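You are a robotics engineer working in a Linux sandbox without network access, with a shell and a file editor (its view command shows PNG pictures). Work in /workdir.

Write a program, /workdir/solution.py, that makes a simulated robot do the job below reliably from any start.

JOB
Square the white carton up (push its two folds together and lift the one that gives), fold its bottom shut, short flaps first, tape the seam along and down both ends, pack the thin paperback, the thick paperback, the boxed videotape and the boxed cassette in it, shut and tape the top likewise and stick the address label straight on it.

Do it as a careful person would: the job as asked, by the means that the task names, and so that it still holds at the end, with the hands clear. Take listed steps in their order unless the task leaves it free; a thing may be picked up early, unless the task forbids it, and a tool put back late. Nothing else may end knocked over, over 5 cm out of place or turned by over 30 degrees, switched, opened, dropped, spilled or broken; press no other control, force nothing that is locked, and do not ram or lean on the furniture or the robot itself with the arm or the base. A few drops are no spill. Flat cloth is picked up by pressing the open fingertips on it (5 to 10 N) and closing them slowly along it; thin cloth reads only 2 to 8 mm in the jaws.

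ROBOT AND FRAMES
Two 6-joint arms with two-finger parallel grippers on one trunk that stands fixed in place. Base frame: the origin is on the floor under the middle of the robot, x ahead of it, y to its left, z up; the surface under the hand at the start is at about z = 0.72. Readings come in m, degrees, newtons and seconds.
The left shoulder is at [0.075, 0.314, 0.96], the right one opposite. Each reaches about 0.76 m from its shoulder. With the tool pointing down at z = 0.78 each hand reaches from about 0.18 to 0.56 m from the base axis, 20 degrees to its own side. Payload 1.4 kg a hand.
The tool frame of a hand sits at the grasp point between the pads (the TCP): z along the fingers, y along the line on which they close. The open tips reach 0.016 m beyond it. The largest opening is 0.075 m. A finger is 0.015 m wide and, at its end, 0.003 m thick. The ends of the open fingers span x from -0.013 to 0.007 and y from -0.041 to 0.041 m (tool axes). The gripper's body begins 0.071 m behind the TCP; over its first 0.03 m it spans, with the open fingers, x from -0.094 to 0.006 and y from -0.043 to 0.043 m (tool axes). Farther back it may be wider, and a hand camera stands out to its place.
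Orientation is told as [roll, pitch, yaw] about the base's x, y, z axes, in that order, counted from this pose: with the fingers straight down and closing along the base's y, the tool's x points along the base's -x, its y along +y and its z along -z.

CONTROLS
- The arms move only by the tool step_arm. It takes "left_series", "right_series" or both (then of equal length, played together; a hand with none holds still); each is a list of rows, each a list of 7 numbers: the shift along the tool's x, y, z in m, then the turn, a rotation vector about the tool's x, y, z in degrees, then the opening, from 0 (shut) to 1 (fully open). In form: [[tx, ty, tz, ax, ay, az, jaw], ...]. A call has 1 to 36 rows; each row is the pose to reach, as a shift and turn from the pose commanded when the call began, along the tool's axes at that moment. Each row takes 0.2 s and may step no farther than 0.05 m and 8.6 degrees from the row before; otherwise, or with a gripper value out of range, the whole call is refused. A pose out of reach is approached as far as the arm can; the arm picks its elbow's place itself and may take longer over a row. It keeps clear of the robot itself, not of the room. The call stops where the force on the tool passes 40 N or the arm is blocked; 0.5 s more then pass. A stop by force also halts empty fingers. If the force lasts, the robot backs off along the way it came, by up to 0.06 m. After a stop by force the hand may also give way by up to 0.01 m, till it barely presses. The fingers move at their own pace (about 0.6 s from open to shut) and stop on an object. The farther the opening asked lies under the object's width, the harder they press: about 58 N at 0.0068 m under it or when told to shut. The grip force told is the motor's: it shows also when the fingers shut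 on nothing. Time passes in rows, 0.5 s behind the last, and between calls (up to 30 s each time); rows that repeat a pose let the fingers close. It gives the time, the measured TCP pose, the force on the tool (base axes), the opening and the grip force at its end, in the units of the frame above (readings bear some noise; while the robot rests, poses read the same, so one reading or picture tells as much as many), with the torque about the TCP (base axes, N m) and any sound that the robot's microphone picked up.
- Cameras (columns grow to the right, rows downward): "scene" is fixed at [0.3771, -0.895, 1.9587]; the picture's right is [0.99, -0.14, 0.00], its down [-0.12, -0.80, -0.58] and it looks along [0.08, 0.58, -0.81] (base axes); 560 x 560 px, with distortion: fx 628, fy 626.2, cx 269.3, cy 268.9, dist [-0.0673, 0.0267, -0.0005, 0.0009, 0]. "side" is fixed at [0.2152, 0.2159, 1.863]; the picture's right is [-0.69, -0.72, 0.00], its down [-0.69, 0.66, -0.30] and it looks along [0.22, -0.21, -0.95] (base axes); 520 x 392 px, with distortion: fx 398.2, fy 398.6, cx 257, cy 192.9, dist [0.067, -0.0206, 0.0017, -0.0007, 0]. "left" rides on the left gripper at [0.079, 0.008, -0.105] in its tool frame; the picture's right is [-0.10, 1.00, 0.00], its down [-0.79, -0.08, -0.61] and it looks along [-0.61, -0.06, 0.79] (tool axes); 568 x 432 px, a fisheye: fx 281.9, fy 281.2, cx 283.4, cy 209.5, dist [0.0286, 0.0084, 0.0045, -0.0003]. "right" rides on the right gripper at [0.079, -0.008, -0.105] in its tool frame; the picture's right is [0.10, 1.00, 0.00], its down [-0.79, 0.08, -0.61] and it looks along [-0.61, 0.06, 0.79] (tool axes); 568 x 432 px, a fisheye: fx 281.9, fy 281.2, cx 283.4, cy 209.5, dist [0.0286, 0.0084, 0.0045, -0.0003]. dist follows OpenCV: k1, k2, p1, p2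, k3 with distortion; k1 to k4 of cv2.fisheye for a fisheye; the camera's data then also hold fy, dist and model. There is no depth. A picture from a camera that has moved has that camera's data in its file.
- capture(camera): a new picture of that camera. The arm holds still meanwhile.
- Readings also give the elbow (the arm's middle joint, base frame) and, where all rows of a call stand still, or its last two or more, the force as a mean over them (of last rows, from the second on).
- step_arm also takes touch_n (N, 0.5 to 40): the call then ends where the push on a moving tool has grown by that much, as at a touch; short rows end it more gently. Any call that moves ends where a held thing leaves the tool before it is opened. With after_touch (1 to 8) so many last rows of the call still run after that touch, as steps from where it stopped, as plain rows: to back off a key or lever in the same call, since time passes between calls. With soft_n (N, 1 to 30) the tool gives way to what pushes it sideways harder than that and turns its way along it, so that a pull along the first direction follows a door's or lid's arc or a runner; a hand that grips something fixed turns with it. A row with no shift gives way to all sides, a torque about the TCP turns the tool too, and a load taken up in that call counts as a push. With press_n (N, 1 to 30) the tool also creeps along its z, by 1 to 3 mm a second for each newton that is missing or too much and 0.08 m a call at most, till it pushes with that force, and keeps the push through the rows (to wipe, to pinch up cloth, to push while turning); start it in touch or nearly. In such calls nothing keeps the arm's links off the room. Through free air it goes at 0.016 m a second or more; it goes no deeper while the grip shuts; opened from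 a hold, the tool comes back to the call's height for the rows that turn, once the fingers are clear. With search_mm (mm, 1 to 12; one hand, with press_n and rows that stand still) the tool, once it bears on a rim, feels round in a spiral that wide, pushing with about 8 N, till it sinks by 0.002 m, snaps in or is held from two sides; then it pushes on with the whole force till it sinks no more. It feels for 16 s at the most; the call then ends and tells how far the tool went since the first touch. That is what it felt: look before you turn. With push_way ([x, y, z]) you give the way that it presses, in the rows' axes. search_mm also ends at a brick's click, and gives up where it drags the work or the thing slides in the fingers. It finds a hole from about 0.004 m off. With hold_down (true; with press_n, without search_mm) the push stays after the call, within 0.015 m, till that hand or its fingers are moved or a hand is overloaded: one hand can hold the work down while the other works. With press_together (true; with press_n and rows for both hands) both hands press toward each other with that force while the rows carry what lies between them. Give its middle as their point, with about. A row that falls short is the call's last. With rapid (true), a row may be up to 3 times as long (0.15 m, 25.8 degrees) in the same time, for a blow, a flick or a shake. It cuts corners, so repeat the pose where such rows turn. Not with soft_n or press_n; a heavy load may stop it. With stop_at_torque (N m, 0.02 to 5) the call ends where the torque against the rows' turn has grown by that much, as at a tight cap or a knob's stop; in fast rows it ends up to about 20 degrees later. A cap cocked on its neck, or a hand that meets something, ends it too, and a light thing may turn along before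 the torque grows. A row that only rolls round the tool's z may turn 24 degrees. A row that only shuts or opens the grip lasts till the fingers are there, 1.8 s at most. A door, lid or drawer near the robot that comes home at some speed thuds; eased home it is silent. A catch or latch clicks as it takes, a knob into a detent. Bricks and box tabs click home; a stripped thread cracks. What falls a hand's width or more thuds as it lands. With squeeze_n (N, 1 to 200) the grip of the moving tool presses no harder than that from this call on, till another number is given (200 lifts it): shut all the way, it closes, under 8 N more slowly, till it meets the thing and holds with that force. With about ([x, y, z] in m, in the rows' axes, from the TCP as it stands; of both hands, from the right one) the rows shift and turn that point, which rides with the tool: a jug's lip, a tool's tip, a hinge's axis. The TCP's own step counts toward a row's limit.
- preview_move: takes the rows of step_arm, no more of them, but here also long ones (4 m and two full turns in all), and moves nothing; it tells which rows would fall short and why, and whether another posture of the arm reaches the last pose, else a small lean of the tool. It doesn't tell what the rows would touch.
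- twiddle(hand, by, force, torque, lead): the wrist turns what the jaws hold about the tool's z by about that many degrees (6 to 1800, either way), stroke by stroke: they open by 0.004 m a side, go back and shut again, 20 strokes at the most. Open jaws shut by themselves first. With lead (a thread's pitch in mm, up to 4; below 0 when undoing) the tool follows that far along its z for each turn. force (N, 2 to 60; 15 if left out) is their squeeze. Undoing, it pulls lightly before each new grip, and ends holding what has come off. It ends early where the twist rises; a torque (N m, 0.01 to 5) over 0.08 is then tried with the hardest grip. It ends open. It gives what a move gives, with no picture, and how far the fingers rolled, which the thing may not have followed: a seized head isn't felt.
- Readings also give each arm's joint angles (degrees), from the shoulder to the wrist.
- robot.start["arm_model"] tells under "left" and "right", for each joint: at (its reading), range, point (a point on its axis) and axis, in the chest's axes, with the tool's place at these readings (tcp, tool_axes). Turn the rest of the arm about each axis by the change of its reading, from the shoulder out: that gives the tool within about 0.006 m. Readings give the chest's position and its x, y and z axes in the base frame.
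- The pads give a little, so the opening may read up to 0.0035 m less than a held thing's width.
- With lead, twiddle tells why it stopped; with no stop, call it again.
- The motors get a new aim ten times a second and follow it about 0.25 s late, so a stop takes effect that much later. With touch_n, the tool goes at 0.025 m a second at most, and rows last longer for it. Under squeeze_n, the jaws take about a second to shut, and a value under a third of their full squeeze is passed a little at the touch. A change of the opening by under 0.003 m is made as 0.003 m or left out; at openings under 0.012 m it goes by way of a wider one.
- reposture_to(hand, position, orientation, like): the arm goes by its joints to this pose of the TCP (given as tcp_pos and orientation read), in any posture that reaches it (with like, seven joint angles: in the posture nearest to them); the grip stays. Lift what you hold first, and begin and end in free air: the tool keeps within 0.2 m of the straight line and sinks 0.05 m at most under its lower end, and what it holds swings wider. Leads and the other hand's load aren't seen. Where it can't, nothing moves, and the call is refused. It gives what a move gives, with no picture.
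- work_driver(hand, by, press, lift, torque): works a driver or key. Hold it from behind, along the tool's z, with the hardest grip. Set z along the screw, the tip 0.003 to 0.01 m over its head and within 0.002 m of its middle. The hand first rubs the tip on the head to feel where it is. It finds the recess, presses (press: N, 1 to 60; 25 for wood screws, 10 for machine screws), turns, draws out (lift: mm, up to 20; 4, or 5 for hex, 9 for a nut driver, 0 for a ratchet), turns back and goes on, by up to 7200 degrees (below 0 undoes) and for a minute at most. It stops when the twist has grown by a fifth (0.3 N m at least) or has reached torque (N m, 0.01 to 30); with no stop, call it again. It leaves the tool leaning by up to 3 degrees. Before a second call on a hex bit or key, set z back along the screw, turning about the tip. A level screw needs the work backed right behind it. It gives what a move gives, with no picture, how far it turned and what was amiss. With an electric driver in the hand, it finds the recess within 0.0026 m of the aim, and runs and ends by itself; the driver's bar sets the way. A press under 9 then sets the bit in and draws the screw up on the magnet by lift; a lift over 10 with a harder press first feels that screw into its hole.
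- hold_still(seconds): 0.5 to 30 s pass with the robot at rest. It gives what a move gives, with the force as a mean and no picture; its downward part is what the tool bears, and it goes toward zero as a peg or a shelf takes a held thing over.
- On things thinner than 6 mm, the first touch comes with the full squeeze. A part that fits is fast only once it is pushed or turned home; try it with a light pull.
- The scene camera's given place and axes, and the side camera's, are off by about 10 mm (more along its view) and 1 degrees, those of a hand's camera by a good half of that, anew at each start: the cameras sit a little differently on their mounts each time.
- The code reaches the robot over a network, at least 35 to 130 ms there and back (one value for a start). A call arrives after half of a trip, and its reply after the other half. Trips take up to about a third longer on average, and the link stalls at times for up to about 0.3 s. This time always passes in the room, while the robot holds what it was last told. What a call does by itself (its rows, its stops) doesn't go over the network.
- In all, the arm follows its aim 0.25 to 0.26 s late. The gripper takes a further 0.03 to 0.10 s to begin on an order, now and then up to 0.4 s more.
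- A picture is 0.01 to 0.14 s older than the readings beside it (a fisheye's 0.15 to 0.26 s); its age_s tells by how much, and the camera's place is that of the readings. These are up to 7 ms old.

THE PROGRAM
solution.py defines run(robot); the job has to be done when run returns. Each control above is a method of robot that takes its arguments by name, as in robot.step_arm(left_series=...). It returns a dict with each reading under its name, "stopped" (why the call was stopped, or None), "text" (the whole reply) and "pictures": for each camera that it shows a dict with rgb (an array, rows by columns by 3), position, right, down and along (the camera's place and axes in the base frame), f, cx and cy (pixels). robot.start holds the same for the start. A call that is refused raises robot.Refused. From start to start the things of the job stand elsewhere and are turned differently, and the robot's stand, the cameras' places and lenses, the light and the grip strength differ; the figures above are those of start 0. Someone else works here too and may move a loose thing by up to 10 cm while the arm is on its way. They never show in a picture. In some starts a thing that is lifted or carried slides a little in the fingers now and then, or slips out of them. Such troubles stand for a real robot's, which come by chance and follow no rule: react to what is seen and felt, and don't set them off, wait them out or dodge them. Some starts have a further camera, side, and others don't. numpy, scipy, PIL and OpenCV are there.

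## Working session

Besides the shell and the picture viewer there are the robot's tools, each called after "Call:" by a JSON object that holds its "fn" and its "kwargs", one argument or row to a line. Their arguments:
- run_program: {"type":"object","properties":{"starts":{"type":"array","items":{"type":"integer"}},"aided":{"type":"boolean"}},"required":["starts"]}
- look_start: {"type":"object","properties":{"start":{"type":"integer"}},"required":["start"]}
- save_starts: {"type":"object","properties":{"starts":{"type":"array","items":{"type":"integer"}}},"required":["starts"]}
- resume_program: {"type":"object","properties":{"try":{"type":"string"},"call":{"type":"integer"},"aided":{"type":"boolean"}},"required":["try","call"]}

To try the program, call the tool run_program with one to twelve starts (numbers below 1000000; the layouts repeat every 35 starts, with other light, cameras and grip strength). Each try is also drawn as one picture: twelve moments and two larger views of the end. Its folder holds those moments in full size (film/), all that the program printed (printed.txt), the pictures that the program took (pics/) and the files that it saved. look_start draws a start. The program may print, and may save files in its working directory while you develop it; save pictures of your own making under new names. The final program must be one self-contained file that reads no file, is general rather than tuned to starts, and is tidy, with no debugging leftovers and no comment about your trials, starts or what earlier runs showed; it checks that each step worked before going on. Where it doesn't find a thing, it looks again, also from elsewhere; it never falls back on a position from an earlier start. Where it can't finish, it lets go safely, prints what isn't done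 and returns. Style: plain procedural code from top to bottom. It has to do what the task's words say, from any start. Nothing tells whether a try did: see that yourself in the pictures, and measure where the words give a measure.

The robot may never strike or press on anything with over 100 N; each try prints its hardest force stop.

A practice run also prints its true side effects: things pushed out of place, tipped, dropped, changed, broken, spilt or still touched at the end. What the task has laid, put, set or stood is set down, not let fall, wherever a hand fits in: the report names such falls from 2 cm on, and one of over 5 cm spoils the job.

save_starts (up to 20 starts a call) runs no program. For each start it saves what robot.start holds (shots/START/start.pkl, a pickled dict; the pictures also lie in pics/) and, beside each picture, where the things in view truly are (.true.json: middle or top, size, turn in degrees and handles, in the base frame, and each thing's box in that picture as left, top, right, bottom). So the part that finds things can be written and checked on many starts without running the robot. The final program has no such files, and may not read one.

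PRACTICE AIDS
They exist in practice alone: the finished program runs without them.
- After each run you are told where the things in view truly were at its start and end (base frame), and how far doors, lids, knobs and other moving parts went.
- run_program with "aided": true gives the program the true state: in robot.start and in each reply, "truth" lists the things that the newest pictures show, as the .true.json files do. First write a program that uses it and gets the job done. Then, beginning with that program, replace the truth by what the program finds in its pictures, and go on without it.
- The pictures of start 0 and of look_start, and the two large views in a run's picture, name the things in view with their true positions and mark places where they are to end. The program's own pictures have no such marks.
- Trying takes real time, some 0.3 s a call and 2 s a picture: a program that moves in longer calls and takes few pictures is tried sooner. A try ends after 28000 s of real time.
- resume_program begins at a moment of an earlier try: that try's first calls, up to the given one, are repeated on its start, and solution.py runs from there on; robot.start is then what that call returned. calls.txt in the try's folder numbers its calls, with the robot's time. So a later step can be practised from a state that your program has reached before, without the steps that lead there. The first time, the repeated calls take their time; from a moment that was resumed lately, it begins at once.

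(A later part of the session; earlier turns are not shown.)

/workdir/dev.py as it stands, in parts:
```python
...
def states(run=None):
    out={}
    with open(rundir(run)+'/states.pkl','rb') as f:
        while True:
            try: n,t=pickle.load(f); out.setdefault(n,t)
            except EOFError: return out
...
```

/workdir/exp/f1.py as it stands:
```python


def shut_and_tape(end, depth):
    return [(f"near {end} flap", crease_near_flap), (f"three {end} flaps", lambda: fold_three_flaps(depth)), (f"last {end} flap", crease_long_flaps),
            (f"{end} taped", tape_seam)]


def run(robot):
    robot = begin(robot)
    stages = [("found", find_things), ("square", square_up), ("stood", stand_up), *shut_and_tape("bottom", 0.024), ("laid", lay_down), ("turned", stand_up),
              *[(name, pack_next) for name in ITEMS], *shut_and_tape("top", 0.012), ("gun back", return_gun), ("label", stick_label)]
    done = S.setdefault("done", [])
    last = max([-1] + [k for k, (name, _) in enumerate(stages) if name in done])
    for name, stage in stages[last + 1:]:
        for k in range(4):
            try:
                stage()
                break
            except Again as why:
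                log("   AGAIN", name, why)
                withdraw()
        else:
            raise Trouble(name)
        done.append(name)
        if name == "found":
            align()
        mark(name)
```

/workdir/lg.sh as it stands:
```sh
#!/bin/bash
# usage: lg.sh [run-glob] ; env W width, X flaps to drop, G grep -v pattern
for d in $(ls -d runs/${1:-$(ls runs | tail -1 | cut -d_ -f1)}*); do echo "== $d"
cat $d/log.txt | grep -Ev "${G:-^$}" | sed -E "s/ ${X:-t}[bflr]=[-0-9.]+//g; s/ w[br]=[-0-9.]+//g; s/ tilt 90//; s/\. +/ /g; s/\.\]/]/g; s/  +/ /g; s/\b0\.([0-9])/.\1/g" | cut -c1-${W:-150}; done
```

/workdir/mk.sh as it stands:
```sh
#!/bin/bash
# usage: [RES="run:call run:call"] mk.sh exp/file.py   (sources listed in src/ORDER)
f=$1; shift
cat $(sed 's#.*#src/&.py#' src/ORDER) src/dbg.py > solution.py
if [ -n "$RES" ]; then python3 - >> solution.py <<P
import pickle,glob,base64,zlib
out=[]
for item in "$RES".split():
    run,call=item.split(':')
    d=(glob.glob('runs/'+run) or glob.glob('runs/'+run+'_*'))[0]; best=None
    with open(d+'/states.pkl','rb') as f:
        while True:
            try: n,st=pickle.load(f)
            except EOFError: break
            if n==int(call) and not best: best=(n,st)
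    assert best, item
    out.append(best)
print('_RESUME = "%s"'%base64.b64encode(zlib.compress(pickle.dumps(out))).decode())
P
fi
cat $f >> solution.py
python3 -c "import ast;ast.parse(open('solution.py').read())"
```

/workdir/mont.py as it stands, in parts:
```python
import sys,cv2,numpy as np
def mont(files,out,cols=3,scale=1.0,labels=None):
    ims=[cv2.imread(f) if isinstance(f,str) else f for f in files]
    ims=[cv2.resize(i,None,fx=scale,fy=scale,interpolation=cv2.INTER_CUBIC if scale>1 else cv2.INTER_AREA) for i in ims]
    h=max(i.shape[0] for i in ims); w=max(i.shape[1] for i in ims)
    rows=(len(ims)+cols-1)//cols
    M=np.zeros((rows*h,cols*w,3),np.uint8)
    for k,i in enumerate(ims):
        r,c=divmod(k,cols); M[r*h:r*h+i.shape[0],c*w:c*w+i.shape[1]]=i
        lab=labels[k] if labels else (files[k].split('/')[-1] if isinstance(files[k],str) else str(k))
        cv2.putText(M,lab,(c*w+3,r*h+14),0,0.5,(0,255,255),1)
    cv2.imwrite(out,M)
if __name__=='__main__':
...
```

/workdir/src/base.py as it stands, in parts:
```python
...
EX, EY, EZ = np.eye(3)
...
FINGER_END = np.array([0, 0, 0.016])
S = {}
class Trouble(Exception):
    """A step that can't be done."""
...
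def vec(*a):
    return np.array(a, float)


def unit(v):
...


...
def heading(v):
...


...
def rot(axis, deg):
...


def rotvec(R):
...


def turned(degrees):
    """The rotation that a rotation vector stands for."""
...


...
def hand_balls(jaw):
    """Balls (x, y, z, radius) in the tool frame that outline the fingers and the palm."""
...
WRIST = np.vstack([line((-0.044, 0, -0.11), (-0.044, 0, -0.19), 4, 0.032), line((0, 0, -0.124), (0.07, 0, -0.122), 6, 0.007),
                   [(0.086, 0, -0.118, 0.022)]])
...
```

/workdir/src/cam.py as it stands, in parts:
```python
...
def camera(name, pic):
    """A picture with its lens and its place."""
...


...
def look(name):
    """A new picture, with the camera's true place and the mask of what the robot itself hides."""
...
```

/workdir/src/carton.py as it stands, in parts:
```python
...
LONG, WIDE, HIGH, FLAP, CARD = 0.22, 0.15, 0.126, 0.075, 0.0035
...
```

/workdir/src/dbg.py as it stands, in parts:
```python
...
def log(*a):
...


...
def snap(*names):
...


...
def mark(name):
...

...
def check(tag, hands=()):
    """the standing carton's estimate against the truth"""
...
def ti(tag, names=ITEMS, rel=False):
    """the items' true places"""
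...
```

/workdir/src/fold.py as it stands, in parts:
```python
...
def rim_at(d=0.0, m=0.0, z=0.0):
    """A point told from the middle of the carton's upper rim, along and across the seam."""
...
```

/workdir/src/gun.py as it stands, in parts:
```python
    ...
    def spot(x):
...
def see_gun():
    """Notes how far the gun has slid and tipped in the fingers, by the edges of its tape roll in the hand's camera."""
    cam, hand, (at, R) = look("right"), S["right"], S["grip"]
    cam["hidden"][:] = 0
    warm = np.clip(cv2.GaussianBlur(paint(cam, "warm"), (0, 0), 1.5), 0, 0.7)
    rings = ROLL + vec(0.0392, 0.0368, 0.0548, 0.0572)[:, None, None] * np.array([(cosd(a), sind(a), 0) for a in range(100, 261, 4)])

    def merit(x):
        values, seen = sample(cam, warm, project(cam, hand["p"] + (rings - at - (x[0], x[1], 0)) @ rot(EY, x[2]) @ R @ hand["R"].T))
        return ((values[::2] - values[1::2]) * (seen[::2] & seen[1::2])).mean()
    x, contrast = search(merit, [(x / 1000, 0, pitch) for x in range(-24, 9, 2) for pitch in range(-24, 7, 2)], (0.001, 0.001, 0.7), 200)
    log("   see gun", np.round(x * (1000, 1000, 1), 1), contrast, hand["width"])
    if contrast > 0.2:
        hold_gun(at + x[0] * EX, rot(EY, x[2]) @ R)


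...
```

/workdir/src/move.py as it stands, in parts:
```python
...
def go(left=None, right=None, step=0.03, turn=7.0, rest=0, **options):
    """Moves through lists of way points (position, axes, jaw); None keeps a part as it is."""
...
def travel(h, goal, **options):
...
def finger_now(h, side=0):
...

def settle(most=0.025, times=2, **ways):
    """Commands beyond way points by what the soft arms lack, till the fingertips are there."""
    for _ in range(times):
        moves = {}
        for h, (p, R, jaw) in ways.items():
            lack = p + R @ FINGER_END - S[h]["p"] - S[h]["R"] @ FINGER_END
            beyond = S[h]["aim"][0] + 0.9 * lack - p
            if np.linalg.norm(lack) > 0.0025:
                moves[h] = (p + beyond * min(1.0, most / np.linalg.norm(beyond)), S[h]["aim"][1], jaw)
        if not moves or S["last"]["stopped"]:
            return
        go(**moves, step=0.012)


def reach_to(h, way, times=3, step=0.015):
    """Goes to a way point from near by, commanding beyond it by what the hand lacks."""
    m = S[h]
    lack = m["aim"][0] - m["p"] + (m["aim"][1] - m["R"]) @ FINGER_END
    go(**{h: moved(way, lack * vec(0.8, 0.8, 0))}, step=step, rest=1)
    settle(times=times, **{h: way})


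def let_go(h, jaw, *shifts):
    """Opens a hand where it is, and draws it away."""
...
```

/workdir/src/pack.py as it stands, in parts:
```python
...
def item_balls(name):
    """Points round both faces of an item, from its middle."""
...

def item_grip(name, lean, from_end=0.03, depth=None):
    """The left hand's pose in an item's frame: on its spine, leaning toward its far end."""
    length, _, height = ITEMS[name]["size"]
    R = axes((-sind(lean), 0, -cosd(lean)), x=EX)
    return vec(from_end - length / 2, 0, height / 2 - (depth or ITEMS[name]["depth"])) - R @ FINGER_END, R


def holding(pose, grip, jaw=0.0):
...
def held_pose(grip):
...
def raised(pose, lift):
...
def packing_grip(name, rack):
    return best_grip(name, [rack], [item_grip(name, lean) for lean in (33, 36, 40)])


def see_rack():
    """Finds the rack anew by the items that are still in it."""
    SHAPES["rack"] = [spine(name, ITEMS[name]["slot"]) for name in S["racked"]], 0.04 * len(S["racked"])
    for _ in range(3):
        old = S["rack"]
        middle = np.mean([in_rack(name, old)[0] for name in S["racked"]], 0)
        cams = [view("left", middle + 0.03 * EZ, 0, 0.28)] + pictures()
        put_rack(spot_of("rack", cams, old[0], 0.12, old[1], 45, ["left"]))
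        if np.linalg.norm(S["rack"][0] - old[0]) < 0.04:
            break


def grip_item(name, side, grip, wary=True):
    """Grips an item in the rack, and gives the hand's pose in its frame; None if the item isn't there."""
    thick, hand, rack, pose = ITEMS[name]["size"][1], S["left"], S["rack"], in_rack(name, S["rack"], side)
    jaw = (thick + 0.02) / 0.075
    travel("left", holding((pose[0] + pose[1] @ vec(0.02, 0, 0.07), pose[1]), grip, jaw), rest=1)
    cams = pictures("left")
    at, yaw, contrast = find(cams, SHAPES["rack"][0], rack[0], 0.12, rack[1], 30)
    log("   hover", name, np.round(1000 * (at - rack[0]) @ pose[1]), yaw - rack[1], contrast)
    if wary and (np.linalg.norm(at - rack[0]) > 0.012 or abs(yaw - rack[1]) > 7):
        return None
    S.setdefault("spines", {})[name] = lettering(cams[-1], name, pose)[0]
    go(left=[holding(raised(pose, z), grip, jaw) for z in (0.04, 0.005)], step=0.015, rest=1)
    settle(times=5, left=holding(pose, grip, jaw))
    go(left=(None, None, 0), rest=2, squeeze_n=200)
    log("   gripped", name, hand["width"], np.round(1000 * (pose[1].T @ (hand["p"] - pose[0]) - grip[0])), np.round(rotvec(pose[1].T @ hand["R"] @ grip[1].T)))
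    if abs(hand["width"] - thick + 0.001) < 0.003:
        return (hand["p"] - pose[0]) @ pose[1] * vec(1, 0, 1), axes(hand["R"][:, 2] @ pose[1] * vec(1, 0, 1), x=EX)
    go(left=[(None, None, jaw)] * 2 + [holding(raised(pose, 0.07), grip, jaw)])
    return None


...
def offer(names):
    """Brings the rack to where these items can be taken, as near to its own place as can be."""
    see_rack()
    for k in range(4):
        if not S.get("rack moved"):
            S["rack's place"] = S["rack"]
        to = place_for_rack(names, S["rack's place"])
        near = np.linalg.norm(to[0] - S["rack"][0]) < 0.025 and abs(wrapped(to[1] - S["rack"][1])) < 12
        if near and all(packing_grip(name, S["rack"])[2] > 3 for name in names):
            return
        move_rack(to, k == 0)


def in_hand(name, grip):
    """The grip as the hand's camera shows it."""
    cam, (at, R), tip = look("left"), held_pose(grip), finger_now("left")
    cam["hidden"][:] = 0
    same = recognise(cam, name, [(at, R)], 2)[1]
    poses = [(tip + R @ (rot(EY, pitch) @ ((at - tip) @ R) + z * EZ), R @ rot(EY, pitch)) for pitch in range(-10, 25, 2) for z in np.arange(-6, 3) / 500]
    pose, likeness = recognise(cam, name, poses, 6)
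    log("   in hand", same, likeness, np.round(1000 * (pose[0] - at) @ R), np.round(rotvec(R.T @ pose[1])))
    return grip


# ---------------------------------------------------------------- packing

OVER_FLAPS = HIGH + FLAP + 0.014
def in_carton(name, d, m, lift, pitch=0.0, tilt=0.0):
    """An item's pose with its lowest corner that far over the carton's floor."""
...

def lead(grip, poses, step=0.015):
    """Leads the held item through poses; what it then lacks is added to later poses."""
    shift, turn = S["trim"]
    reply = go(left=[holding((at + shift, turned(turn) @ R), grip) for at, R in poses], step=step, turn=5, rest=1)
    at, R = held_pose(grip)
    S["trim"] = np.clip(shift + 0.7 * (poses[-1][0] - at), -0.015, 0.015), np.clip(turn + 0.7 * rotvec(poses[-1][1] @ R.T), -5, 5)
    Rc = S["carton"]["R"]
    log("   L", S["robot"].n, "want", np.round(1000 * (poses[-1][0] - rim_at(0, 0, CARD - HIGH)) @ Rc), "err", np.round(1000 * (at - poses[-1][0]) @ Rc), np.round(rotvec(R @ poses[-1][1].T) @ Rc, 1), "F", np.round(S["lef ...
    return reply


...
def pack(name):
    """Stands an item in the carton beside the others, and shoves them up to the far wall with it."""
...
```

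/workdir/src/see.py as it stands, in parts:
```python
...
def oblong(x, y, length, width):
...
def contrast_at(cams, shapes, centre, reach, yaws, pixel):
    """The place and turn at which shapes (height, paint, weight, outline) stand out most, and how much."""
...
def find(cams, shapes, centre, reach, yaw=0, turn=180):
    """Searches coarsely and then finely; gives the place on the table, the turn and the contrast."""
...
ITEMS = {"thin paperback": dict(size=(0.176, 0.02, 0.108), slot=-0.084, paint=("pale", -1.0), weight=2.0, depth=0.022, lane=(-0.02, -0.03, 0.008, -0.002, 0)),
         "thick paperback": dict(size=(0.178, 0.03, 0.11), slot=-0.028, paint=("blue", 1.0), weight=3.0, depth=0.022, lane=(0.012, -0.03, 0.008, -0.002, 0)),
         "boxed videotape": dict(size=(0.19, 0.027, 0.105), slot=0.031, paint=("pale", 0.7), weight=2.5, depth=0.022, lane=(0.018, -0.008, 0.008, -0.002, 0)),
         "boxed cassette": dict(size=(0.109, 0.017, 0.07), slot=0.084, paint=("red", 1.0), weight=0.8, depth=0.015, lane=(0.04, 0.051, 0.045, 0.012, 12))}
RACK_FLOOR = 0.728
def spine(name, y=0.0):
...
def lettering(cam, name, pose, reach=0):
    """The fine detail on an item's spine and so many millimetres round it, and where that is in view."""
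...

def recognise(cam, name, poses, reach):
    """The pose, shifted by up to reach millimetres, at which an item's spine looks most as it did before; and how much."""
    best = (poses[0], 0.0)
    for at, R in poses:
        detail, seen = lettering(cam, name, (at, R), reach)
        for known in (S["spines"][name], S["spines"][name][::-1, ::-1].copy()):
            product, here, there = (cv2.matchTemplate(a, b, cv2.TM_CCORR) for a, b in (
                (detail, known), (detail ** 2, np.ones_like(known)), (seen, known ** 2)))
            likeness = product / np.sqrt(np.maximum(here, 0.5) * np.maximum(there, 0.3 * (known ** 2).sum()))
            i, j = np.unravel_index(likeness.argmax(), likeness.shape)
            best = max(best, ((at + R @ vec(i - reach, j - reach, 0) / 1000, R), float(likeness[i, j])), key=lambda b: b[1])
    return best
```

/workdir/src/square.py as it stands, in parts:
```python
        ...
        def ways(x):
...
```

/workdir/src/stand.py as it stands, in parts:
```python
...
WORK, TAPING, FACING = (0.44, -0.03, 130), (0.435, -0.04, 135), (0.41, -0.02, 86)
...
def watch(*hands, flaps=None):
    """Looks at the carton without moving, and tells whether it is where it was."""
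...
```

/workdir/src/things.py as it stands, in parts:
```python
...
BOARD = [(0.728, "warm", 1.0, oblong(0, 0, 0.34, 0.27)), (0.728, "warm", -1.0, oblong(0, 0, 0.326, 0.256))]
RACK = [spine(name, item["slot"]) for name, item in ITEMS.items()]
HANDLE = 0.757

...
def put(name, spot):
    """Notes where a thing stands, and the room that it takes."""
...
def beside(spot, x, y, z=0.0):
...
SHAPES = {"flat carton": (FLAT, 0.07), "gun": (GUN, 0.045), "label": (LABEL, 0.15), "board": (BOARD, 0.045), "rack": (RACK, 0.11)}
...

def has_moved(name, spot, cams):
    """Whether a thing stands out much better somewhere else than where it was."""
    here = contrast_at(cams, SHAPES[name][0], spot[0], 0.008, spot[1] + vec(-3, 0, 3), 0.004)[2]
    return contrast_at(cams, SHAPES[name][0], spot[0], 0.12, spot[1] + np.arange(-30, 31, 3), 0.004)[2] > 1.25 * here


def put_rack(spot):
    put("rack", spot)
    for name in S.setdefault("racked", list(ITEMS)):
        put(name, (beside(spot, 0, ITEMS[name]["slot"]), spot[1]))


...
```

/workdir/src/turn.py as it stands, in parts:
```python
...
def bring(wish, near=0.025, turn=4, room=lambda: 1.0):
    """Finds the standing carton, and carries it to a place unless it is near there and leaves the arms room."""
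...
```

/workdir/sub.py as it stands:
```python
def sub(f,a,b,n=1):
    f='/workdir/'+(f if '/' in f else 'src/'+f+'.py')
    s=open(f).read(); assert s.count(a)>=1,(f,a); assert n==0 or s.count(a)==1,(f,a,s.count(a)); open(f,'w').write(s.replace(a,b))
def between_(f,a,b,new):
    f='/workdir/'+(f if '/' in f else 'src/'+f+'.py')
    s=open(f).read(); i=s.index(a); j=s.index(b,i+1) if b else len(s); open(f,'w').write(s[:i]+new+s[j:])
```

View /workdir/v/a.png

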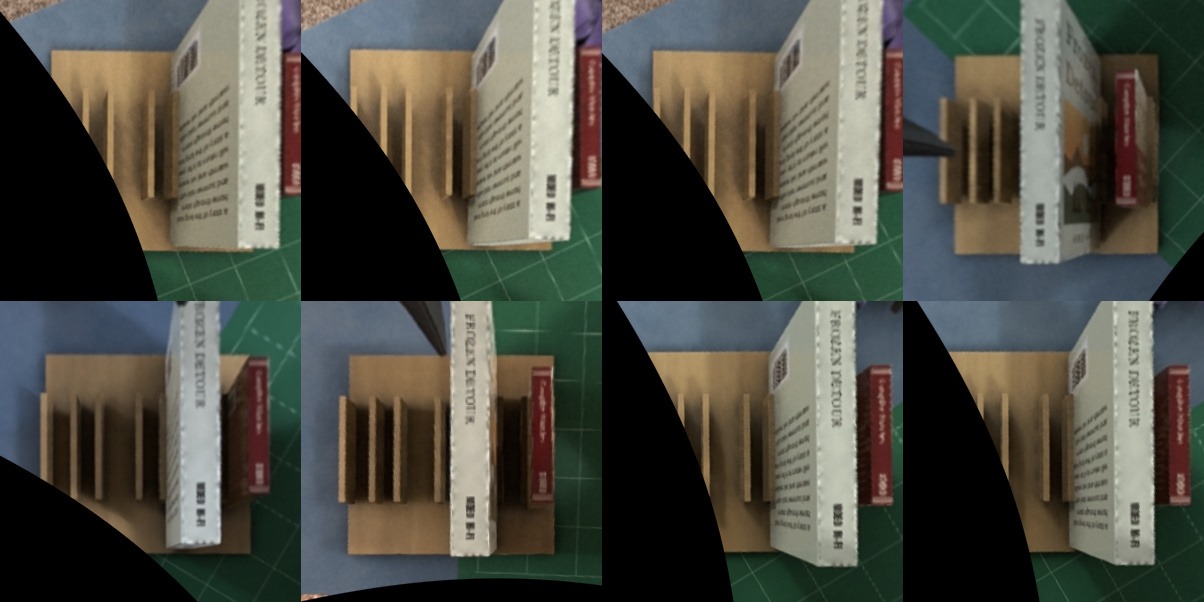

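```bash
cd /workdir; cat > /tmp/a.py <<'E'
exec(open('/workdir/dev.py').read())
D=pickle.load(open('/tmp/D.pkl','rb'))
out={}
for kind,r,cams,s,rack in D:
    S.update(s); R=rot(EZ,rack[1])
    sp=[spine(k, ITEMS[k]["slot"]) for k in s["racked"]]
    SH=sp+[(0.728,"warm",1.5,oblong(0,0,0.2,0.205))]
    if kind=='view':
        o=''
        for sh in (sp,SH):
            at,yaw,con=find(cams,sh,rack[0]+vec(0.011,0.007,0),0.12,rack[1]+1,45); e=1000*(at-rack[0])@R
            o+=f"{e[0]:.0f},{e[1]:.0f},{yaw-rack[1]:.0f}({con:.2f})>"
        out.setdefault(r+'v',[]).append(f"{len(sp)}:"+o[:-1])
    else:
        SHAPES['rack']=(SH,0)
        best=contrast_at(cams, SH, rack[0], 0.12, rack[1] + np.arange(-30, 31, 3), 0.004)[2]
        f=lambda sh:best/contrast_at(cams, SH, rack[0]+R@sh, 0.008, rack[1] + vec(-3, 0, 3), 0.004)[2]
        out.setdefault(r+'h',[]).append(f"{f(vec(0,0,0)):.2f}/{min(f(vec(0.03,0,0)),f(vec(-0.03,0,0))):.2f}/{min(f(vec(0,0.03,0)),f(vec(0,-0.056,0))):.1f}")
for k in sorted(out,key=lambda k:k[-1]): print(k[2:],' '.join(out[k]))
E
python3 /tmp/a.py
```

```text
1_start4h 1.00/1.32/2.8 1.00/1.24/5.7 1.00/1.23/6.0 1.00/1.11/4.0 1.00/1.15/4.2 1.13/1.52/6.0
1_start5h 1.00/1.37/2.5 1.00/1.36/2.4 1.00/1.28/4.1 1.00/1.54/4.2 1.00/1.86/2.7
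5_start0h 1.00/1.41/2.4 1.00/1.29/4.7 1.00/1.43/5.1 1.00/1.29/3.5
5_start2h 1.00/1.31/2.5 1.00/1.49/5.0 1.00/1.78/3.4 1.00/2.10/2.1
5_start3h 1.00/1.33/3.4 1.00/1.44/4.7 1.00/1.47/2.8 1.00/1.55/3.4 1.00/1.79/2.6
5_start6h 1.00/1.39/2.1 1.00/1.38/3.3 1.00/1.55/4.0 1.00/1.98/2.6
5_start7h 1.00/1.34/1.9 1.00/1.20/1.6 1.00/1.16/1.5 1.02/1.37/3.3 1.00/1.25/3.1 1.05/1.29/7.8 1.18/1.07/7.7 1.29/1.17/7.5 1.00/1.41/3.5
1_start4v 4:2,-0,-1(0.63)>2,-0,-0(0.75) 2:1,2,-0(0.37)>1,2,-0(0.48) 2:-1,0,-2(0.28)>0,0,-1(0.39) 2:2,-0,0(0.34)>2,-0,-0(0.44)
1_start5v 4:3,2,0(0.50)>3,2,-0(0.57) 4:1,0,0(0.50)>1,0,-0(0.59) 2:3,2,-0(0.36)>3,2,0(0.45)
5_start0v 4:4,-1,0(0.81)>4,-1,0(0.90) 2:3,-2,0(0.42)>3,-2,0(0.53)
5_start2v 4:0,2,0(0.67)>1,2,0(0.71) 2:1,1,-0(0.43)>3,1,0(0.52)
5_start3v 4:0,-2,1(0.68)>0,-2,1(0.76) 2:1,-0,1(0.45)>1,-0,1(0.58) 2:1,-2,0(0.44)>2,-3,1(0.51)
5_start6v 4:-1,-2,1(0.53)>-1,-2,1(0.63) 2:2,-1,1(0.40)>-1,-1,0(0.61)
5_start7v 4:-13,1,-1(0.35)>-1,1,-0(0.50) 4:1,1,-1(0.49)>2,1,-0(0.62) 4:1,1,-1(0.50)>2,1,-0(0.62) 3:33,7,0(0.36)>7,7,0(0.40) 2:13,6,1(0.15)>5,5,0(0.26) 2:17,9,-1(0.19)>10,8,-1(0.31) 2:19,5,-5(0.12)>17,8,-1(0.22)
```

```bash
cd /workdir; cat > /tmp/a.py <<'E'
import re,glob,numpy as np
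for r in sorted(glob.glob('runs/091*')+glob.glob('runs/095*')):
    t=open(r+'/log.txt').read(); o=''
    for a,tilt,b,p in re.findall(r'I over n=\d+: \w+ \[([^\]]*)\] y\S+ t(\S+)\n\s+held \[([^\]]*)\] (\S+)',t):
        a,b=(np.array(x.split(),float) for x in (a,b)); o+=f" {(a-b).astype(int)}"
    offs=re.findall(r'I off n=\d+:(.*)',t)
    print(r[6:],re.sub(' +',' ',o),'|',re.sub(r' +',' ',re.sub(r' y\S+|\.','',offs[-1])) if offs else '')
E
python3 /tmp/a.py; for s in 0 3 6; do W=120 ./lg.sh 095_start$s | grep -E "AGAIN|brown|!!|^ A|showing|locate again|see gun \[[^]]*[0-9][0-9]\.[0-9]? *\]|carry \[" | sed -E 's/ \[.076.*//; s/carry \[.*\]/carry/; s/np.float64//g' | paste -sd' ' ; done
```

```text
91_start0  | 
91_start2  [-14 -3 5] [-11 -1 2] [-5 -1 4] [-1 -2 -1] |  thin [-29 -61 61] t90 thick [-25 -36 62] t90 boxed [-15 -5 59] t90 boxed [-50 59 40] t90
91_start3  | 
91_start4  [1 2 3] [ 4 2 -3] [1 2 1] [-2 1 1] |  thin [-13 -56 58] t90 thick [-16 -31 59] t90 boxed [-14 -2 56] t90 boxed [-55 63 38] t90
91_start5  [-1 5 1] [-3 5 0] [-6 4 -3] [-2 4 0] |  thin [-17 -50 58] t90 thick [-17 -25 59] t90 boxed [-12 4 56] t90 boxed [-54 61 38] t90
91_start6  | 
95_start0  [0 4 0] [-5 5 -3] [-6 3 -4] [-2 3 2] |  thin [-16 -46 55] t90 thick [-21 -21 56] t90 boxed [-8 7 53] t90 boxed [-53 67 35] t90
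95_start2  [1 2 0] [-3 2 5] [-1 4 0] [-1 1 2] |  thin [-16 -57 61] t90 thick [-14 -31 61] t90 boxed [-12 3 59] t90 boxed [-51 66 40] t90
95_start3  [-2 -1 1] [-1 -2 -1] [ 1 0 -1] [0 2 0] |  thin [-14 -53 54] t90 thick [-12 -28 55] t90 boxed [-12 1 53] t90 boxed [-50 66 34] t90
95_start6  [-1 -2 1] [-2 0 0] [0 0 1] [-3 0 -2] |  thin [-18 -59 55] t90 thick [-17 -33 56] t90 boxed [-14 -5 53] t90 boxed [-50 57 36] t90
95_start7  [-3 6 -1] [-30 5 14] [-39 3 7] [-17 4 2] |  thin [ 1 -41 57] t90 thick [ -8 -10 58] t90 boxed [-88 -31 171] t51 boxed [-1 28 54] t74
95_start8  | 
 carry .0182  brown [(1.0), (1.0), (1.0)]  carry .008  carry .0168  brown [(1.0), (1.0), (1.0)]  carry .0167  A 719 [ 396 -490 803] yaw 6.0 tilt 0  A 731 [ 383 -492 906] yaw 5.0 tilt 44  A 745 [ 2 22 5] yaw -.7812 tilt 0  A 760 [-0 22 -2] yaw -.7681 tilt 0  showing .0
 !! call 84 step_arm stopped in row 3 (left hand): the held thing left the tool; the commanded pose is now the measured   carry .0183  brown [(1.0), None, (1.0)]  carry .0146  carry .0174  brown [(1.0), None, (1.0)]  carry .0193  A 712 [ 414 -557 803] yaw 5.0 tilt 0  A 724 [ 405 -560 907] yaw 4.0 tilt 41  A 739 [ 3 21 6] yaw -.6666 tilt 0  A 754 [ 4 20 -4] yaw -1.3292 tilt 0  showing .0
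 carry .02  carry .0184  brown [(1.0), None, (1.0)]  carry .011  carry .0184  brown [(1.0), None, (1.0)]  carry .0147  A 738 [ 383 -377 803] yaw 11.0 tilt 0  A 751 [ 387 -375 803] yaw 12.0 tilt 0  A 763 [ 373 -378 906] yaw 12.0 tilt 48  A 775 [ 1 24 6] yaw -.1355 tilt 0  A 790 [ 1 22 -4] yaw -1.8696 tilt 0  showing .0
```

```bash
cd /workdir; cat > /tmp/e.py <<'E'
exec(open('/workdir/sub.py').read())
between_('move','def settle(','def reach_to','''def settle(most=0.025, times=2, **ways):
    """Commands beyond way points by what the soft arms lack, till the fingertips are there; after overshooting, by less."""
    lacked, gain = dict.fromkeys(ways, np.zeros(3)), dict.fromkeys(ways, 0.9)
    for _ in range(times):
        moves = {}
        for h, (p, R, jaw) in ways.items():
            lack = p + R @ FINGER_END - S[h]["p"] - S[h]["R"] @ FINGER_END
            gain[h] *= 0.5 if lack @ lacked[h] < -0.4 * lacked[h] @ lacked[h] else 1
            beyond, lacked[h] = S[h]["aim"][0] + gain[h] * lack - p, lack
            if np.linalg.norm(lack) > 0.0025:
                moves[h] = (p + beyond * min(1.0, most / np.linalg.norm(beyond)), S[h]["aim"][1], jaw)
        if not moves or S["last"]["stopped"]:
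            return
        go(**moves, step=0.003)


''')
sub('things','''RACK = [spine(name, item["slot"]) for name, item in ITEMS.items()]
''','''PLATE = [(RACK_FLOOR, "warm", 1.5, oblong(0, 0, 0.2, 0.205))]
RACK = PLATE + [spine(name, item["slot"]) for name, item in ITEMS.items()]
''')
sub('things','''def has_moved(name, spot, cams):''','''def has_moved(name, spot, cams, better=1.25):''')
sub('things','> 1.25 * here','> better * here')
sub('things','''    put("rack", spot)
    for name in S.setdefault("racked", list(ITEMS)):
        put(name, (beside(spot, 0, ITEMS[name]["slot"]), spot[1]))
''','''    """Notes where the rack stands with the items that are still in it, and how it looks with them."""
    put("rack", spot)
    for name in S.setdefault("racked", list(ITEMS)):
        put(name, (beside(spot, 0, ITEMS[name]["slot"]), spot[1]))
    SHAPES["rack"] = PLATE + [spine(name, ITEMS[name]["slot"]) for name in S["racked"]], 0.05 + 0.025 * len(S["racked"])
''')
between_('see','def recognise','@@@','') if 0 else None
s=open('src/see.py').read()
s=s[:s.index('def recognise')]+'''def recognise(cam, name, known, poses, reach):
    """The pose, shifted by up to reach millimetres, at which an item's spine looks most like its known lettering; and how much."""
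    best = (poses[0], 0.0)
    for at, R in poses:
        detail, seen = lettering(cam, name, (at, R), reach)
        product, here, there = (cv2.matchTemplate(a, b, cv2.TM_CCORR) for a, b in (
            (detail, known[0]), (detail ** 2, known[1]), (seen, known[0] ** 2)))
        likeness = product / np.sqrt(np.maximum(here, 0.5) * np.maximum(there, 0.3 * (known[0] ** 2).sum()))
        i, j = np.unravel_index(likeness.argmax(), likeness.shape)
        best = max(best, ((at + R @ vec(i - reach, j - reach, 0) / 1000, R), float(likeness[i, j])), key=lambda b: b[1])
    return best
'''
open('src/see.py','w').write(s)
sub('pack','[item_grip(name, lean) for lean in (33, 36, 40)]','[item_grip(name, lean, from_end) for lean, from_end in ((33, 0.028), (36, 0.025), (40, 0.021))]')
sub('pack','def item_grip(name, lean, from_end=0.03, depth=None):','def item_grip(name, lean, from_end, depth=None):')
sub('pack','''    SHAPES["rack"] = [spine(name, ITEMS[name]["slot"]) for name in S["racked"]], 0.04 * len(S["racked"])
    for _ in range(3):''','''    for _ in range(3):''')
between_('pack','    at, yaw, contrast = find(cams, SHAPES["rack"]','    go(left=[holding(raised(pose, z)','''    if wary and has_moved("rack", rack, cams, 1.15):
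        return None
    if (name, side) in S.setdefault("spines", {}):
        (at, _), likeness = recognise(cams[-1], name, S["spines"][name, side], [(pose[0], pose[1] @ rot(EZ, a)) for a in (-2, 0, 2)], 25)
        log("   along", name, np.round(1000 * (at - pose[0]) @ pose[1]), likeness)
        pose = pose[0] + (likeness > 0.55) * ((at - pose[0]) @ pose[1][:, 0]) * pose[1][:, 0], pose[1]
    else:
        S["spines"][name, side] = lettering(cams[-1], name, pose)
''')
sub('pack','''    go(left=[holding(raised(pose, z), grip, jaw) for z in (0.04, 0.005)], step=0.015, rest=1)
    settle(times=5, left''','''    go(left=[holding(raised(pose, z), grip, jaw) for z in (0.04, 0.025, 0.015, 0.008, 0.004)], step=0.015, rest=1)
    settle(times=6, left''')
between_('pack','def in_hand(','# ---------------------------------------------------------------- packing','''def hold_item(name, grip):
    """Notes the left hand's pose in the frame of the item that it holds."""
    points = (item_balls(name) - grip[0]) @ grip[1]
    S["left"].update(load=[np.c_[points, np.zeros(len(points))]], weight=(ITEMS[name]["weight"], -grip[0] @ grip[1]), grip=grip)


def unmasked(cam):
    return dict(cam, hidden=0 * cam["hidden"])


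def see_item(name):
    """Notes how far the held item has slid and tipped in the fingers, by its spine in the hand's camera."""
    cam, (at, R), tip, hand = unmasked(look("left")), held_pose(S["left"]["grip"]), finger_now("left"), S["left"]
    same = recognise(cam, name, S["held spine"], [(at, R)], 1)[1]
    log("   in hand", same)
    if same < 0.7:
        poses = [(tip + R @ (rot(EY, pitch) @ ((at - tip) @ R) + z * EZ), R @ rot(EY, pitch)) for pitch in range(-6, 33, 2) for z in np.arange(-8, 3) / 500]
        pose, likeness = recognise(cam, name, S["held spine"], poses, 15)
        log("   slid", likeness, np.round(1000 * (pose[0] - at) @ R), np.round(rotvec(R.T @ pose[1])))
        if likeness > max(0.5, same + 0.15):
            hold_item(name, ((hand["p"] - pose[0]) @ pose[1], pose[1].T @ hand["R"]))


''')
s=open('src/pack.py').read()
s=s[:s.index('def lead(')]+'''def lead(poses, step=0.015):
    """Leads the held item through poses, and gives what it then lacks; that is added to later poses."""
    (shift, turn), grip = S["trim"], S["left"]["grip"]
    go(left=[holding((at + shift, turned(turn) @ R), grip) for at, R in poses], step=step, turn=5, rest=1)
    at, R = held_pose(grip)
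    S["trim"] = np.clip(shift + 0.6 * (poses[-1][0] - at), -0.015, 0.015), np.clip(turn + 0.6 * rotvec(poses[-1][1] @ R.T), -5, 5)
    Rc = S["carton"]["R"]
    log("   L", S["robot"].n, "want", np.round(1000 * (poses[-1][0] - rim_at(0, 0, CARD - HIGH)) @ Rc), "err", np.round(1000 * (at - poses[-1][0]) @ Rc), np.round(rotvec(R @ poses[-1][1].T) @ Rc, 1), "F", np.round(S["left"]["force"] @ Rc), "w", S["left"]["width"])
    return poses[-1][0] - at


def take_item(name):
    """Lifts an item out of the rack."""
    put_rack(S["rack"])
    for k in range(5):
        grip = grip_item(name, *packing_grip(name, S["rack"])[:2], k != 1)
        if grip:
            break
        see_rack()
    else:
        raise Trouble(f"the {name} is not gripped")
    pose = held_pose(grip)
    S["held spine"] = lettering(unmasked(look("left")), name, pose)
    hold_item(name, grip)
    del S["room"][name]
    back = unit((S["left"]["shoulder"] - pose[0]) * vec(1, 1, 0)) @ pose[1][:, 0] * pose[1][:, 0]
    go(left=[holding(raised(pose, 0.04), grip), holding((pose[0] + 0.15 * EZ + 0.05 * back, pose[1]), grip)], step=0.02, rest=1)
    see_item(name)


def way_down(name, m, lifts, nudge=0.0):
    """Poses of the held item over the carton's floor, at which it and the hand keep equally clear of both ends."""
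    (length, _, height), (at, R) = ITEMS[name]["size"], S["left"]["grip"]
    balls = np.vstack([hand_balls(0.3), WRIST])
    x, _, z = (at + balls[:, :3] @ R.T).T
    low = z + height / 2 < HIGH + 0.055
    d = nudge - (min(-length / 2, (x - balls[:, 3])[low].min()) + max(length / 2, (x + balls[:, 3])[low].max())) / 2
    pitch = 47 - heading(-R[::-2, 2])
    return [in_carton(name, np.interp(z, (0.09, OVER_FLAPS), (d, d / 2)), m, z, np.interp(z, (0.06, OVER_FLAPS), (0, pitch)), ITEMS[name]["lane"][4]) for z in lifts]


def pack_next():
    """Stands the next item in the carton beside the others, and shoves them up to the far wall with it."""
    name, hand = S["racked"][0], S["left"]
    first, last, low, end, _ = ITEMS[name]["lane"]
    if len(S["racked"]) % 2 == 0:
        offer(S["racked"][:2])
    bring(WORK, 0.02, 7)
    take_item(name)
    for nudge in (0, -0.006, 0.006, 0):
        for _ in range(3):
            travel("left", holding(way_down(name, first, [OVER_FLAPS])[0], hand["grip"]), rest=1)
            if watch("right"):
                break
        see_item(name)
        check("over"); ti("over", [name], 1); log("      held", np.round(1000 * (held_pose(hand["grip"])[0] - rim_at(0, 0, CARD - HIGH)) @ S["carton"]["R"]), round(rotvec(S["carton"]["R"].T @ held_pose(hand["grip"])[1])[1])); mark("over")
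        S["trim"] = np.zeros(3), np.zeros(3)
        lead(way_down(name, first, [OVER_FLAPS], nudge))
        if all(lead(way_down(name, first, lifts, nudge))[2] > -0.016 for lifts in ([0.16], [0.12], [0.09], [0.06], [low])):
            break
        height = (held_pose(hand["grip"])[0] - rim_at(0, 0, CARD - HIGH))[2] - ITEMS[name]["size"][2] / 2
        go(left=[holding(pose, hand["grip"]) for pose in way_down(name, first, np.linspace(height, OVER_FLAPS, 6), nudge)], step=0.015)
    else:
        raise Trouble(f"the {name} doesn't go into the carton")
    lead(way_down(name, last, (low, max(end, 0.006)), nudge), 0.006)
    lead(way_down(name, last, [end], nudge), 0.006)
    jaw = (ITEMS[name]["size"][1] + 0.01) / 0.075
    let_go("left", jaw)
    S["racked"].remove(name)
    go(left=[holding(pose, hand["grip"], jaw) for pose in way_down(name, last, (0.03, 0.06), nudge) + way_down(name, last / 2, (0.11, 0.16))], step=0.015)
    snap(); ti("off", [n for n in ITEMS if n not in S["racked"]], 1)
'''
s=s.replace('''    """Brings the rack to where these items can be taken, as near to its own place as can be."""
''','''    """Brings the rack to where these items can be taken, as near to its own place as can be."""
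    put_rack(S["rack"])
''')
open('src/pack.py','w').write(s)
sub('gun','''    cam, hand, (at, R) = look("right"), S["right"], S["grip"]
    cam["hidden"][:] = 0
''','''    cam, hand, (at, R) = unmasked(look("right")), S["right"], S["grip"]
''')
sub('pack','''def unmasked(cam):
    return dict(cam, hidden=0 * cam["hidden"])


''','')
open('src/cam.py','a').write('''

def unmasked(cam):
    return dict(cam, hidden=0 * cam["hidden"])
''')
E
python3 /tmp/e.py; cat > /tmp/a.py <<'E'
exec(open('/workdir/dev.py').read())
S.update(states('095_start0')[480])
for name in ITEMS:
  for lean,fe in ((33,0.028),(40,0.021),(15,0.028)):
    S['left']['grip']=item_grip(name,lean,fe)
    print(name,lean,np.round(1000*(way_down(name,0,[0])[0][0]-rim_at())@S['carton']['R'])[0],end='; ')
E
python3 /tmp/a.py; RES="095_start7:359" ./mk.sh exp/f1.py; grep -n "SHAPES\[.rack" src/*.py; W=120 ./lg.sh 095_start6 | tail -16
```

```text
thin paperback 33 -10.0; thin paperback 40 -10.0; thin paperback 15 12.0; thick paperback 33 -9.0; thick paperback 40 -9.0; thick paperback 15 12.0; boxed videotape 33 -3.0; boxed videotape 40 -3.0; boxed videotape 15 12.0; boxed cassette 33 -43.0; boxed cassette 40 -43.0; boxed cassette 15 -5.0; src/things.py:127:    SHAPES["rack"] = PLATE + [spine(name, ITEMS[name]["slot"]) for name in S["racked"]], 0.05 + 0.025 * len(S["racked"])
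 bring 1 1.0
 find label [ .383 -.375] 11.2 .43
 label (array([ .383, -.375, .72 ]), 11.25)
 A 738 [ 383 -377 803] yaw 11.0 tilt 0 [.076, .114, .0] [.802, .804] {}
 pinch [36.4202 .5509] .0185
 find label [ .385 -.375] 13.0 .4
 label (array([ .385, -.375, .72 ]), 13.0)
 A 751 [ 387 -375 803] yaw 12.0 tilt 0 [.076, .114, .0] [.803, .803] {}
 pinch [36.1214 1.0215] .0183
 A 763 [ 373 -378 906] yaw 12.0 tilt 48 [.076, .114, .0] [.865, .946] {}
#### mark peeled call 763 t 1098.8
 A 775 [ 1 24 6] yaw -.1355 tilt 0 [.076, .114, .0] [.85, .868] {}
 [labelled] t=1139.8 n=790 at [418 2 788] az 87.9 sh 90 fl [90 98 90 84] seen .54 | err [ 2 -0 3] .9 | b90 f90 l90 l90 r
 A 790 [ 1 22 -4] yaw -1.8696 tilt 0 [.076, .114, .0] [.85, .85] {}
 showing .0
#### mark label call 790 t 1139.8
```

```bash
cd /workdir; cat > /tmp/a.py <<'E'
exec(open('/workdir/dev.py').read())
st=states('095_start6')
for n in range(738,762):
    if n in st and n not in (739,740,750,751,752,753):
        S.update(st[n]); h='right'
        print(n,np.round(1000*(finger_now(h)-S['label'][0]-0.083*EZ)@rot(EZ,S['label'][1])),np.round(1000*(S[h]['p']-S[h]['aim'][0])),np.round(S[h]['force']),S[h]['width'],(S['last'].get('stopped') or '')[:40])
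E
python3 /tmp/a.py;  RES="095_start7:359 095_start2:679" ./mk.sh exp/f1.py
```

```text
738 [-37.  21. 164.] [1. 0. 1.] [-4.  1. -2.] 0.075 
741 [-79.   0.  13.] [-1. -0. -1.] [-1.  0.  2.] 0.038 
742 [-66.   3.  11.] [0. 3. 2.] [-2.  2.  3.] 0.038 
743 [-67.  -2.  10.] [2. 1. 2.] [-1.  2.  3.] 0.038 
744 [-44.   2.   6.] [0. 3. 1.] [-2. -0.  3.] 0.038 
745 [-43.   1.   4.] [0. 4. 1.] [-2.  1.  3.] 0.038 
746 [-38.   2.  16.] [ 4.  5. 13.] [-9. -3.  8.] 0.0 
747 [-74. -12.  25.] [ 5. -6.  1.] [ 0.  1. -3.] 0.037 
748 [-74. -12.  25.] [ 5. -6.  1.] [ 0.  1. -3.] 0.037 
749 [-74. -12.  25.] [ 5. -6.  1.] [ 0.  1. -3.] 0.037 
754 [-79.  -1.  13.] [-1. -1. -0.] [-1.  2.  4.] 0.037 
755 [-67.   3.  12.] [-0.  2.  3.] [-1. -0.  2.] 0.037 
756 [-67.   2.   9.] [0. 3. 3.] [-1.  3.  2.] 0.037 
757 [-42.   2.   6.] [-1.  4.  2.] [-2.  2.  2.] 0.037 
758 [-42.  -0.   4.] [-2.  4.  1.] [-2.  1.  2.] 0.037 
759 [-35.  -1.  15.] [ 4.  4. 12.] [-5. -3.  8.] 0.0002 
760 [-40.  -2. 135.] [ 3. -1.  1.] [ 1.  1. -3.] 0.0002 
761 [-40.  -2. 135.] [ 3. -1.  1.] [ 1.  1. -3.] 0.0002 
```

Call:
{"fn": "resume_program", "kwargs": {
  "try": "095_start2",
  "call": 679,
  "aided": true
}}

```text
start 2: the program crashed; ended at 1077 s after 76 calls; force stops 0; side effects: none; picture: runs/096_start2/film.png
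truly, at the start (base frame, m): white carton middle [0.394, 0.095, 0.722], turned -90.0 degrees; thin paperback middle [0.353, 0.474, 0.782], turned -88.0 degrees; white carton inside top [0.337, 0.095, 0.798], turned -90.0 degrees; thick paperback middle [0.356, 0.418, 0.783], turned -88.0 degrees; boxed videotape middle [0.358, 0.359, 0.78], turned -88.0 degrees; boxed cassette middle [0.361, 0.306, 0.763], turned -88.0 degrees; address label middle [0.345, -0.398, 0.803], turned -90.0 degrees; blue tape gun middle [0.409, -0.256, 0.757], turned 2.0 degrees; label feeder middle [0.371, -0.398, 0.765], turned -90.0 degrees; taping board middle [0.41, -0.33, 0.724], turned -90.0 degrees; white carton right wall middle [0.394, -0.09, 0.724], turned to 2.0 degrees (shut 90.0, open 0.0); white carton right top flap middle [0.492, -0.09, 0.724], turned to -0.0 degrees (shut 90.0, open 0.0); white carton right bottom flap middle [0.297, -0.09, 0.724], turned to -0.0 degrees (shut 90.0, open 0.0); white carton back wall middle [0.394, -0.055, 0.731], turned to 178.0 degrees (shut 90.0, open 0.0); order rack middle [0.357, 0.39, 0.735], turned -88.0 degrees; white carton back top flap middle [0.496, -0.055, 0.731], turned to 0.0 degrees (shut 90.0, open 0.0)
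truly, at the end (base frame, m): white carton middle [0.49, -0.024, 0.785], turned -93.0 degrees; address label middle [0.265, -0.344, 0.728], turned -90.0 degrees; white carton left top flap middle [0.417, 0.053, 0.844], turned to 89.9 degrees (shut 90.0, open 0.0); white carton right wall middle [0.407, -0.132, 0.785], turned to 89.7 degrees (shut 90.0, open 0.0); white carton right top flap middle [0.409, -0.094, 0.844], turned to 89.9 degrees (shut 90.0, open 0.0); white carton left wall middle [0.419, 0.091, 0.785], turned to 89.7 degrees (shut 90.0, open 0.0); label feeder middle [0.373, -0.398, 0.765], turned -90.0 degrees; white carton back top flap middle [0.375, -0.019, 0.848], turned to 90.0 degrees (shut 90.0, open 0.0); blue tape gun middle [0.408, -0.259, 0.757], turned 0.0 degrees; white carton back wall middle [0.336, -0.016, 0.785], turned to 90.3 degrees (shut 90.0, open 0.0); taping board middle [0.411, -0.33, 0.724], turned -90.0 degrees; white carton front top flap middle [0.452, -0.022, 0.848], turned to 90.2 degrees (shut 90.0, open 0.0); order rack middle [0.357, 0.39, 0.735], turned -88.0 degrees
truly, parts that move: white carton right wall turns from 90 (shut) to 0 (open) degrees: 2 at the start, 2 to 135.1 on the way, 89.7 at the end; white carton right top flap turns from 90 (shut) to 0 (open) degrees: -0 at the start, -2 to 94.1 on the way, 89.9 at the end; white carton right bottom flap turns from 90 (shut) to 0 (open) degrees: -0 at the start, -0 to 119.2 on the way, 89.7 at the end; white carton back wall turns from 90 (shut) to 0 (open) degrees: 178 at the start, 45 to 178 on the way, 90.3 at the end; white carton back top flap turns from 90 (shut) to 0 (open) degrees: 0 at the start, -2.2 to 90.3 on the way, 90 at the end; white carton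 back bottom flap turns from 90 (shut) to 0 (open) degrees: 0 at the start, -26.2 to 90.3 on the way, 90 at the end; white carton front bottom flap turns from 90 (shut) to 0 (open) degrees: 0 at the start, -3.7 to 90.3 on the way, 90 at the end; white carton left bottom flap turns from 90 (shut) to 0 (open) degrees: 0 at the start, 0 to 104.1 on the way, 89.7 at the end
Traceback (most recent call last):
  File "solution.py", line 2372, in run
    stage()
    ~~~~~^^
  File "solution.py", line 2122, in stick_label
    take_label()
    ~~~~~~~~~~^^
  File "solution.py", line 2111, in take_label
    raise Trouble("the label is not peeled off")
<run_path>.Trouble: the label is not peeled off
```

Call:
{"fn": "resume_program", "kwargs": {
  "try": "095_start7",
  "call": 359,
  "aided": true
}}

```text
start 7: the program ran to its end; ended at 1207 s after 446 calls; force stops 0; side effects: none; picture: runs/097_start7/film.png
truly, at the start (base frame, m): white carton middle [0.507, 0.041, 0.722], turned -103.0 degrees; thin paperback middle [0.629, 0.469, 0.782], turned -113.0 degrees; white carton inside top [0.452, 0.054, 0.798], turned -103.0 degrees; thick paperback middle [0.607, 0.417, 0.783], turned -113.0 degrees; boxed videotape middle [0.583, 0.363, 0.78], turned -113.0 degrees; boxed cassette middle [0.563, 0.314, 0.763], turned -113.0 degrees; address label middle [0.457, -0.455, 0.803], turned -86.0 degrees; white carton back bottom flap middle [0.375, -0.083, 0.731], turned to 0.0 degrees (shut 90.0, open 0.0); white carton right bottom flap middle [0.372, -0.118, 0.724], turned to -0.0 degrees (shut 90.0, open 0.0); white carton front bottom flap middle [0.409, 0.063, 0.722], turned to 0.0 degrees (shut 90.0, open 0.0); white carton back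 wall middle [0.474, -0.105, 0.731], turned to 178.0 degrees (shut 90.0, open 0.0); white carton right wall middle [0.467, -0.14, 0.724], turned to 2.0 degrees (shut 90.0, open 0.0); white carton left bottom flap middle [0.42, 0.097, 0.728], turned to 0.0 degrees (shut 90.0, open 0.0); white carton left wall middle [0.515, 0.075, 0.728], turned to 2.0 degrees (shut 90.0, open 0.0); white carton back top flap middle [0.573, -0.128, 0.731], turned to 0.0 degrees (shut 90.0, open 0.0); blue tape gun middle [0.512, -0.309, 0.757], turned 6.0 degrees
truly, at the end (base frame, m): white carton middle [0.515, -0.039, 0.785], turned -94.0 degrees; address label middle [0.42, -0.027, 0.85], turned -4.0 degrees; white carton right top flap middle [0.434, -0.107, 0.844], turned to 89.8 degrees (shut 90.0, open 0.0); white carton back top flap middle [0.4, -0.031, 0.848], turned to 90.1 degrees (shut 90.0, open 0.0); white carton right wall middle [0.431, -0.145, 0.785], turned to 89.9 degrees (shut 90.0, open 0.0); white carton left top flap middle [0.443, 0.04, 0.844], turned to 89.8 degrees (shut 90.0, open 0.0); white carton back wall middle [0.362, -0.029, 0.785], turned to 90.1 degrees (shut 90.0, open 0.0); white carton front top flap middle [0.477, -0.036, 0.848], turned to 90.1 degrees (shut 90.0, open 0.0); white carton left wall middle [0.446, 0.078, 0.785], turned to 89.9 degrees (shut 90.0, open 0.0); blue tape gun middle [0.513, -0.31, 0.757], turned 6.0 degrees; label feeder middle [0.484, -0.453, 0.765], turned -86.0 degrees; taping board middle [0.518, -0.383, 0.724], turned -86.0 degrees; order rack middle [0.589, 0.384, 0.735], turned -113.0 degrees
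truly, parts that move: white carton back bottom flap turns from 90 (shut) to 0 (open) degrees: 0 at the start, -18.2 to 90.3 on the way, 90 at the end; white carton right bottom flap turns from 90 (shut) to 0 (open) degrees: -0 at the start, -1.2 to 118.8 on the way, 89.7 at the end; white carton front bottom flap turns from 90 (shut) to 0 (open) degrees: 0 at the start, -4.2 to 90.3 on the way, 90 at the end; white carton back wall turns from 90 (shut) to 0 (open) degrees: 178 at the start, 45 to 178 on the way, 90.1 at the end; white carton right wall turns from 90 (shut) to 0 (open) degrees: 2 at the start, 2 to 135.1 on the way, 89.9 at the end; white carton left bottom flap turns from 90 (shut) to 0 (open) degrees: 0 at the start, 0 to 106.8 on the way, 89.7 at the end; white carton left wall turns from 90 (shut) to 0 (open) degrees: 2 at the start, 2 to 135.1 on the way, 89.9 at the end; white carton back top flap turns from 90 (shut) to 0 (open) degrees: 0 at the start, -1.4 to 90.3 on the way, 90.1 at the end
```

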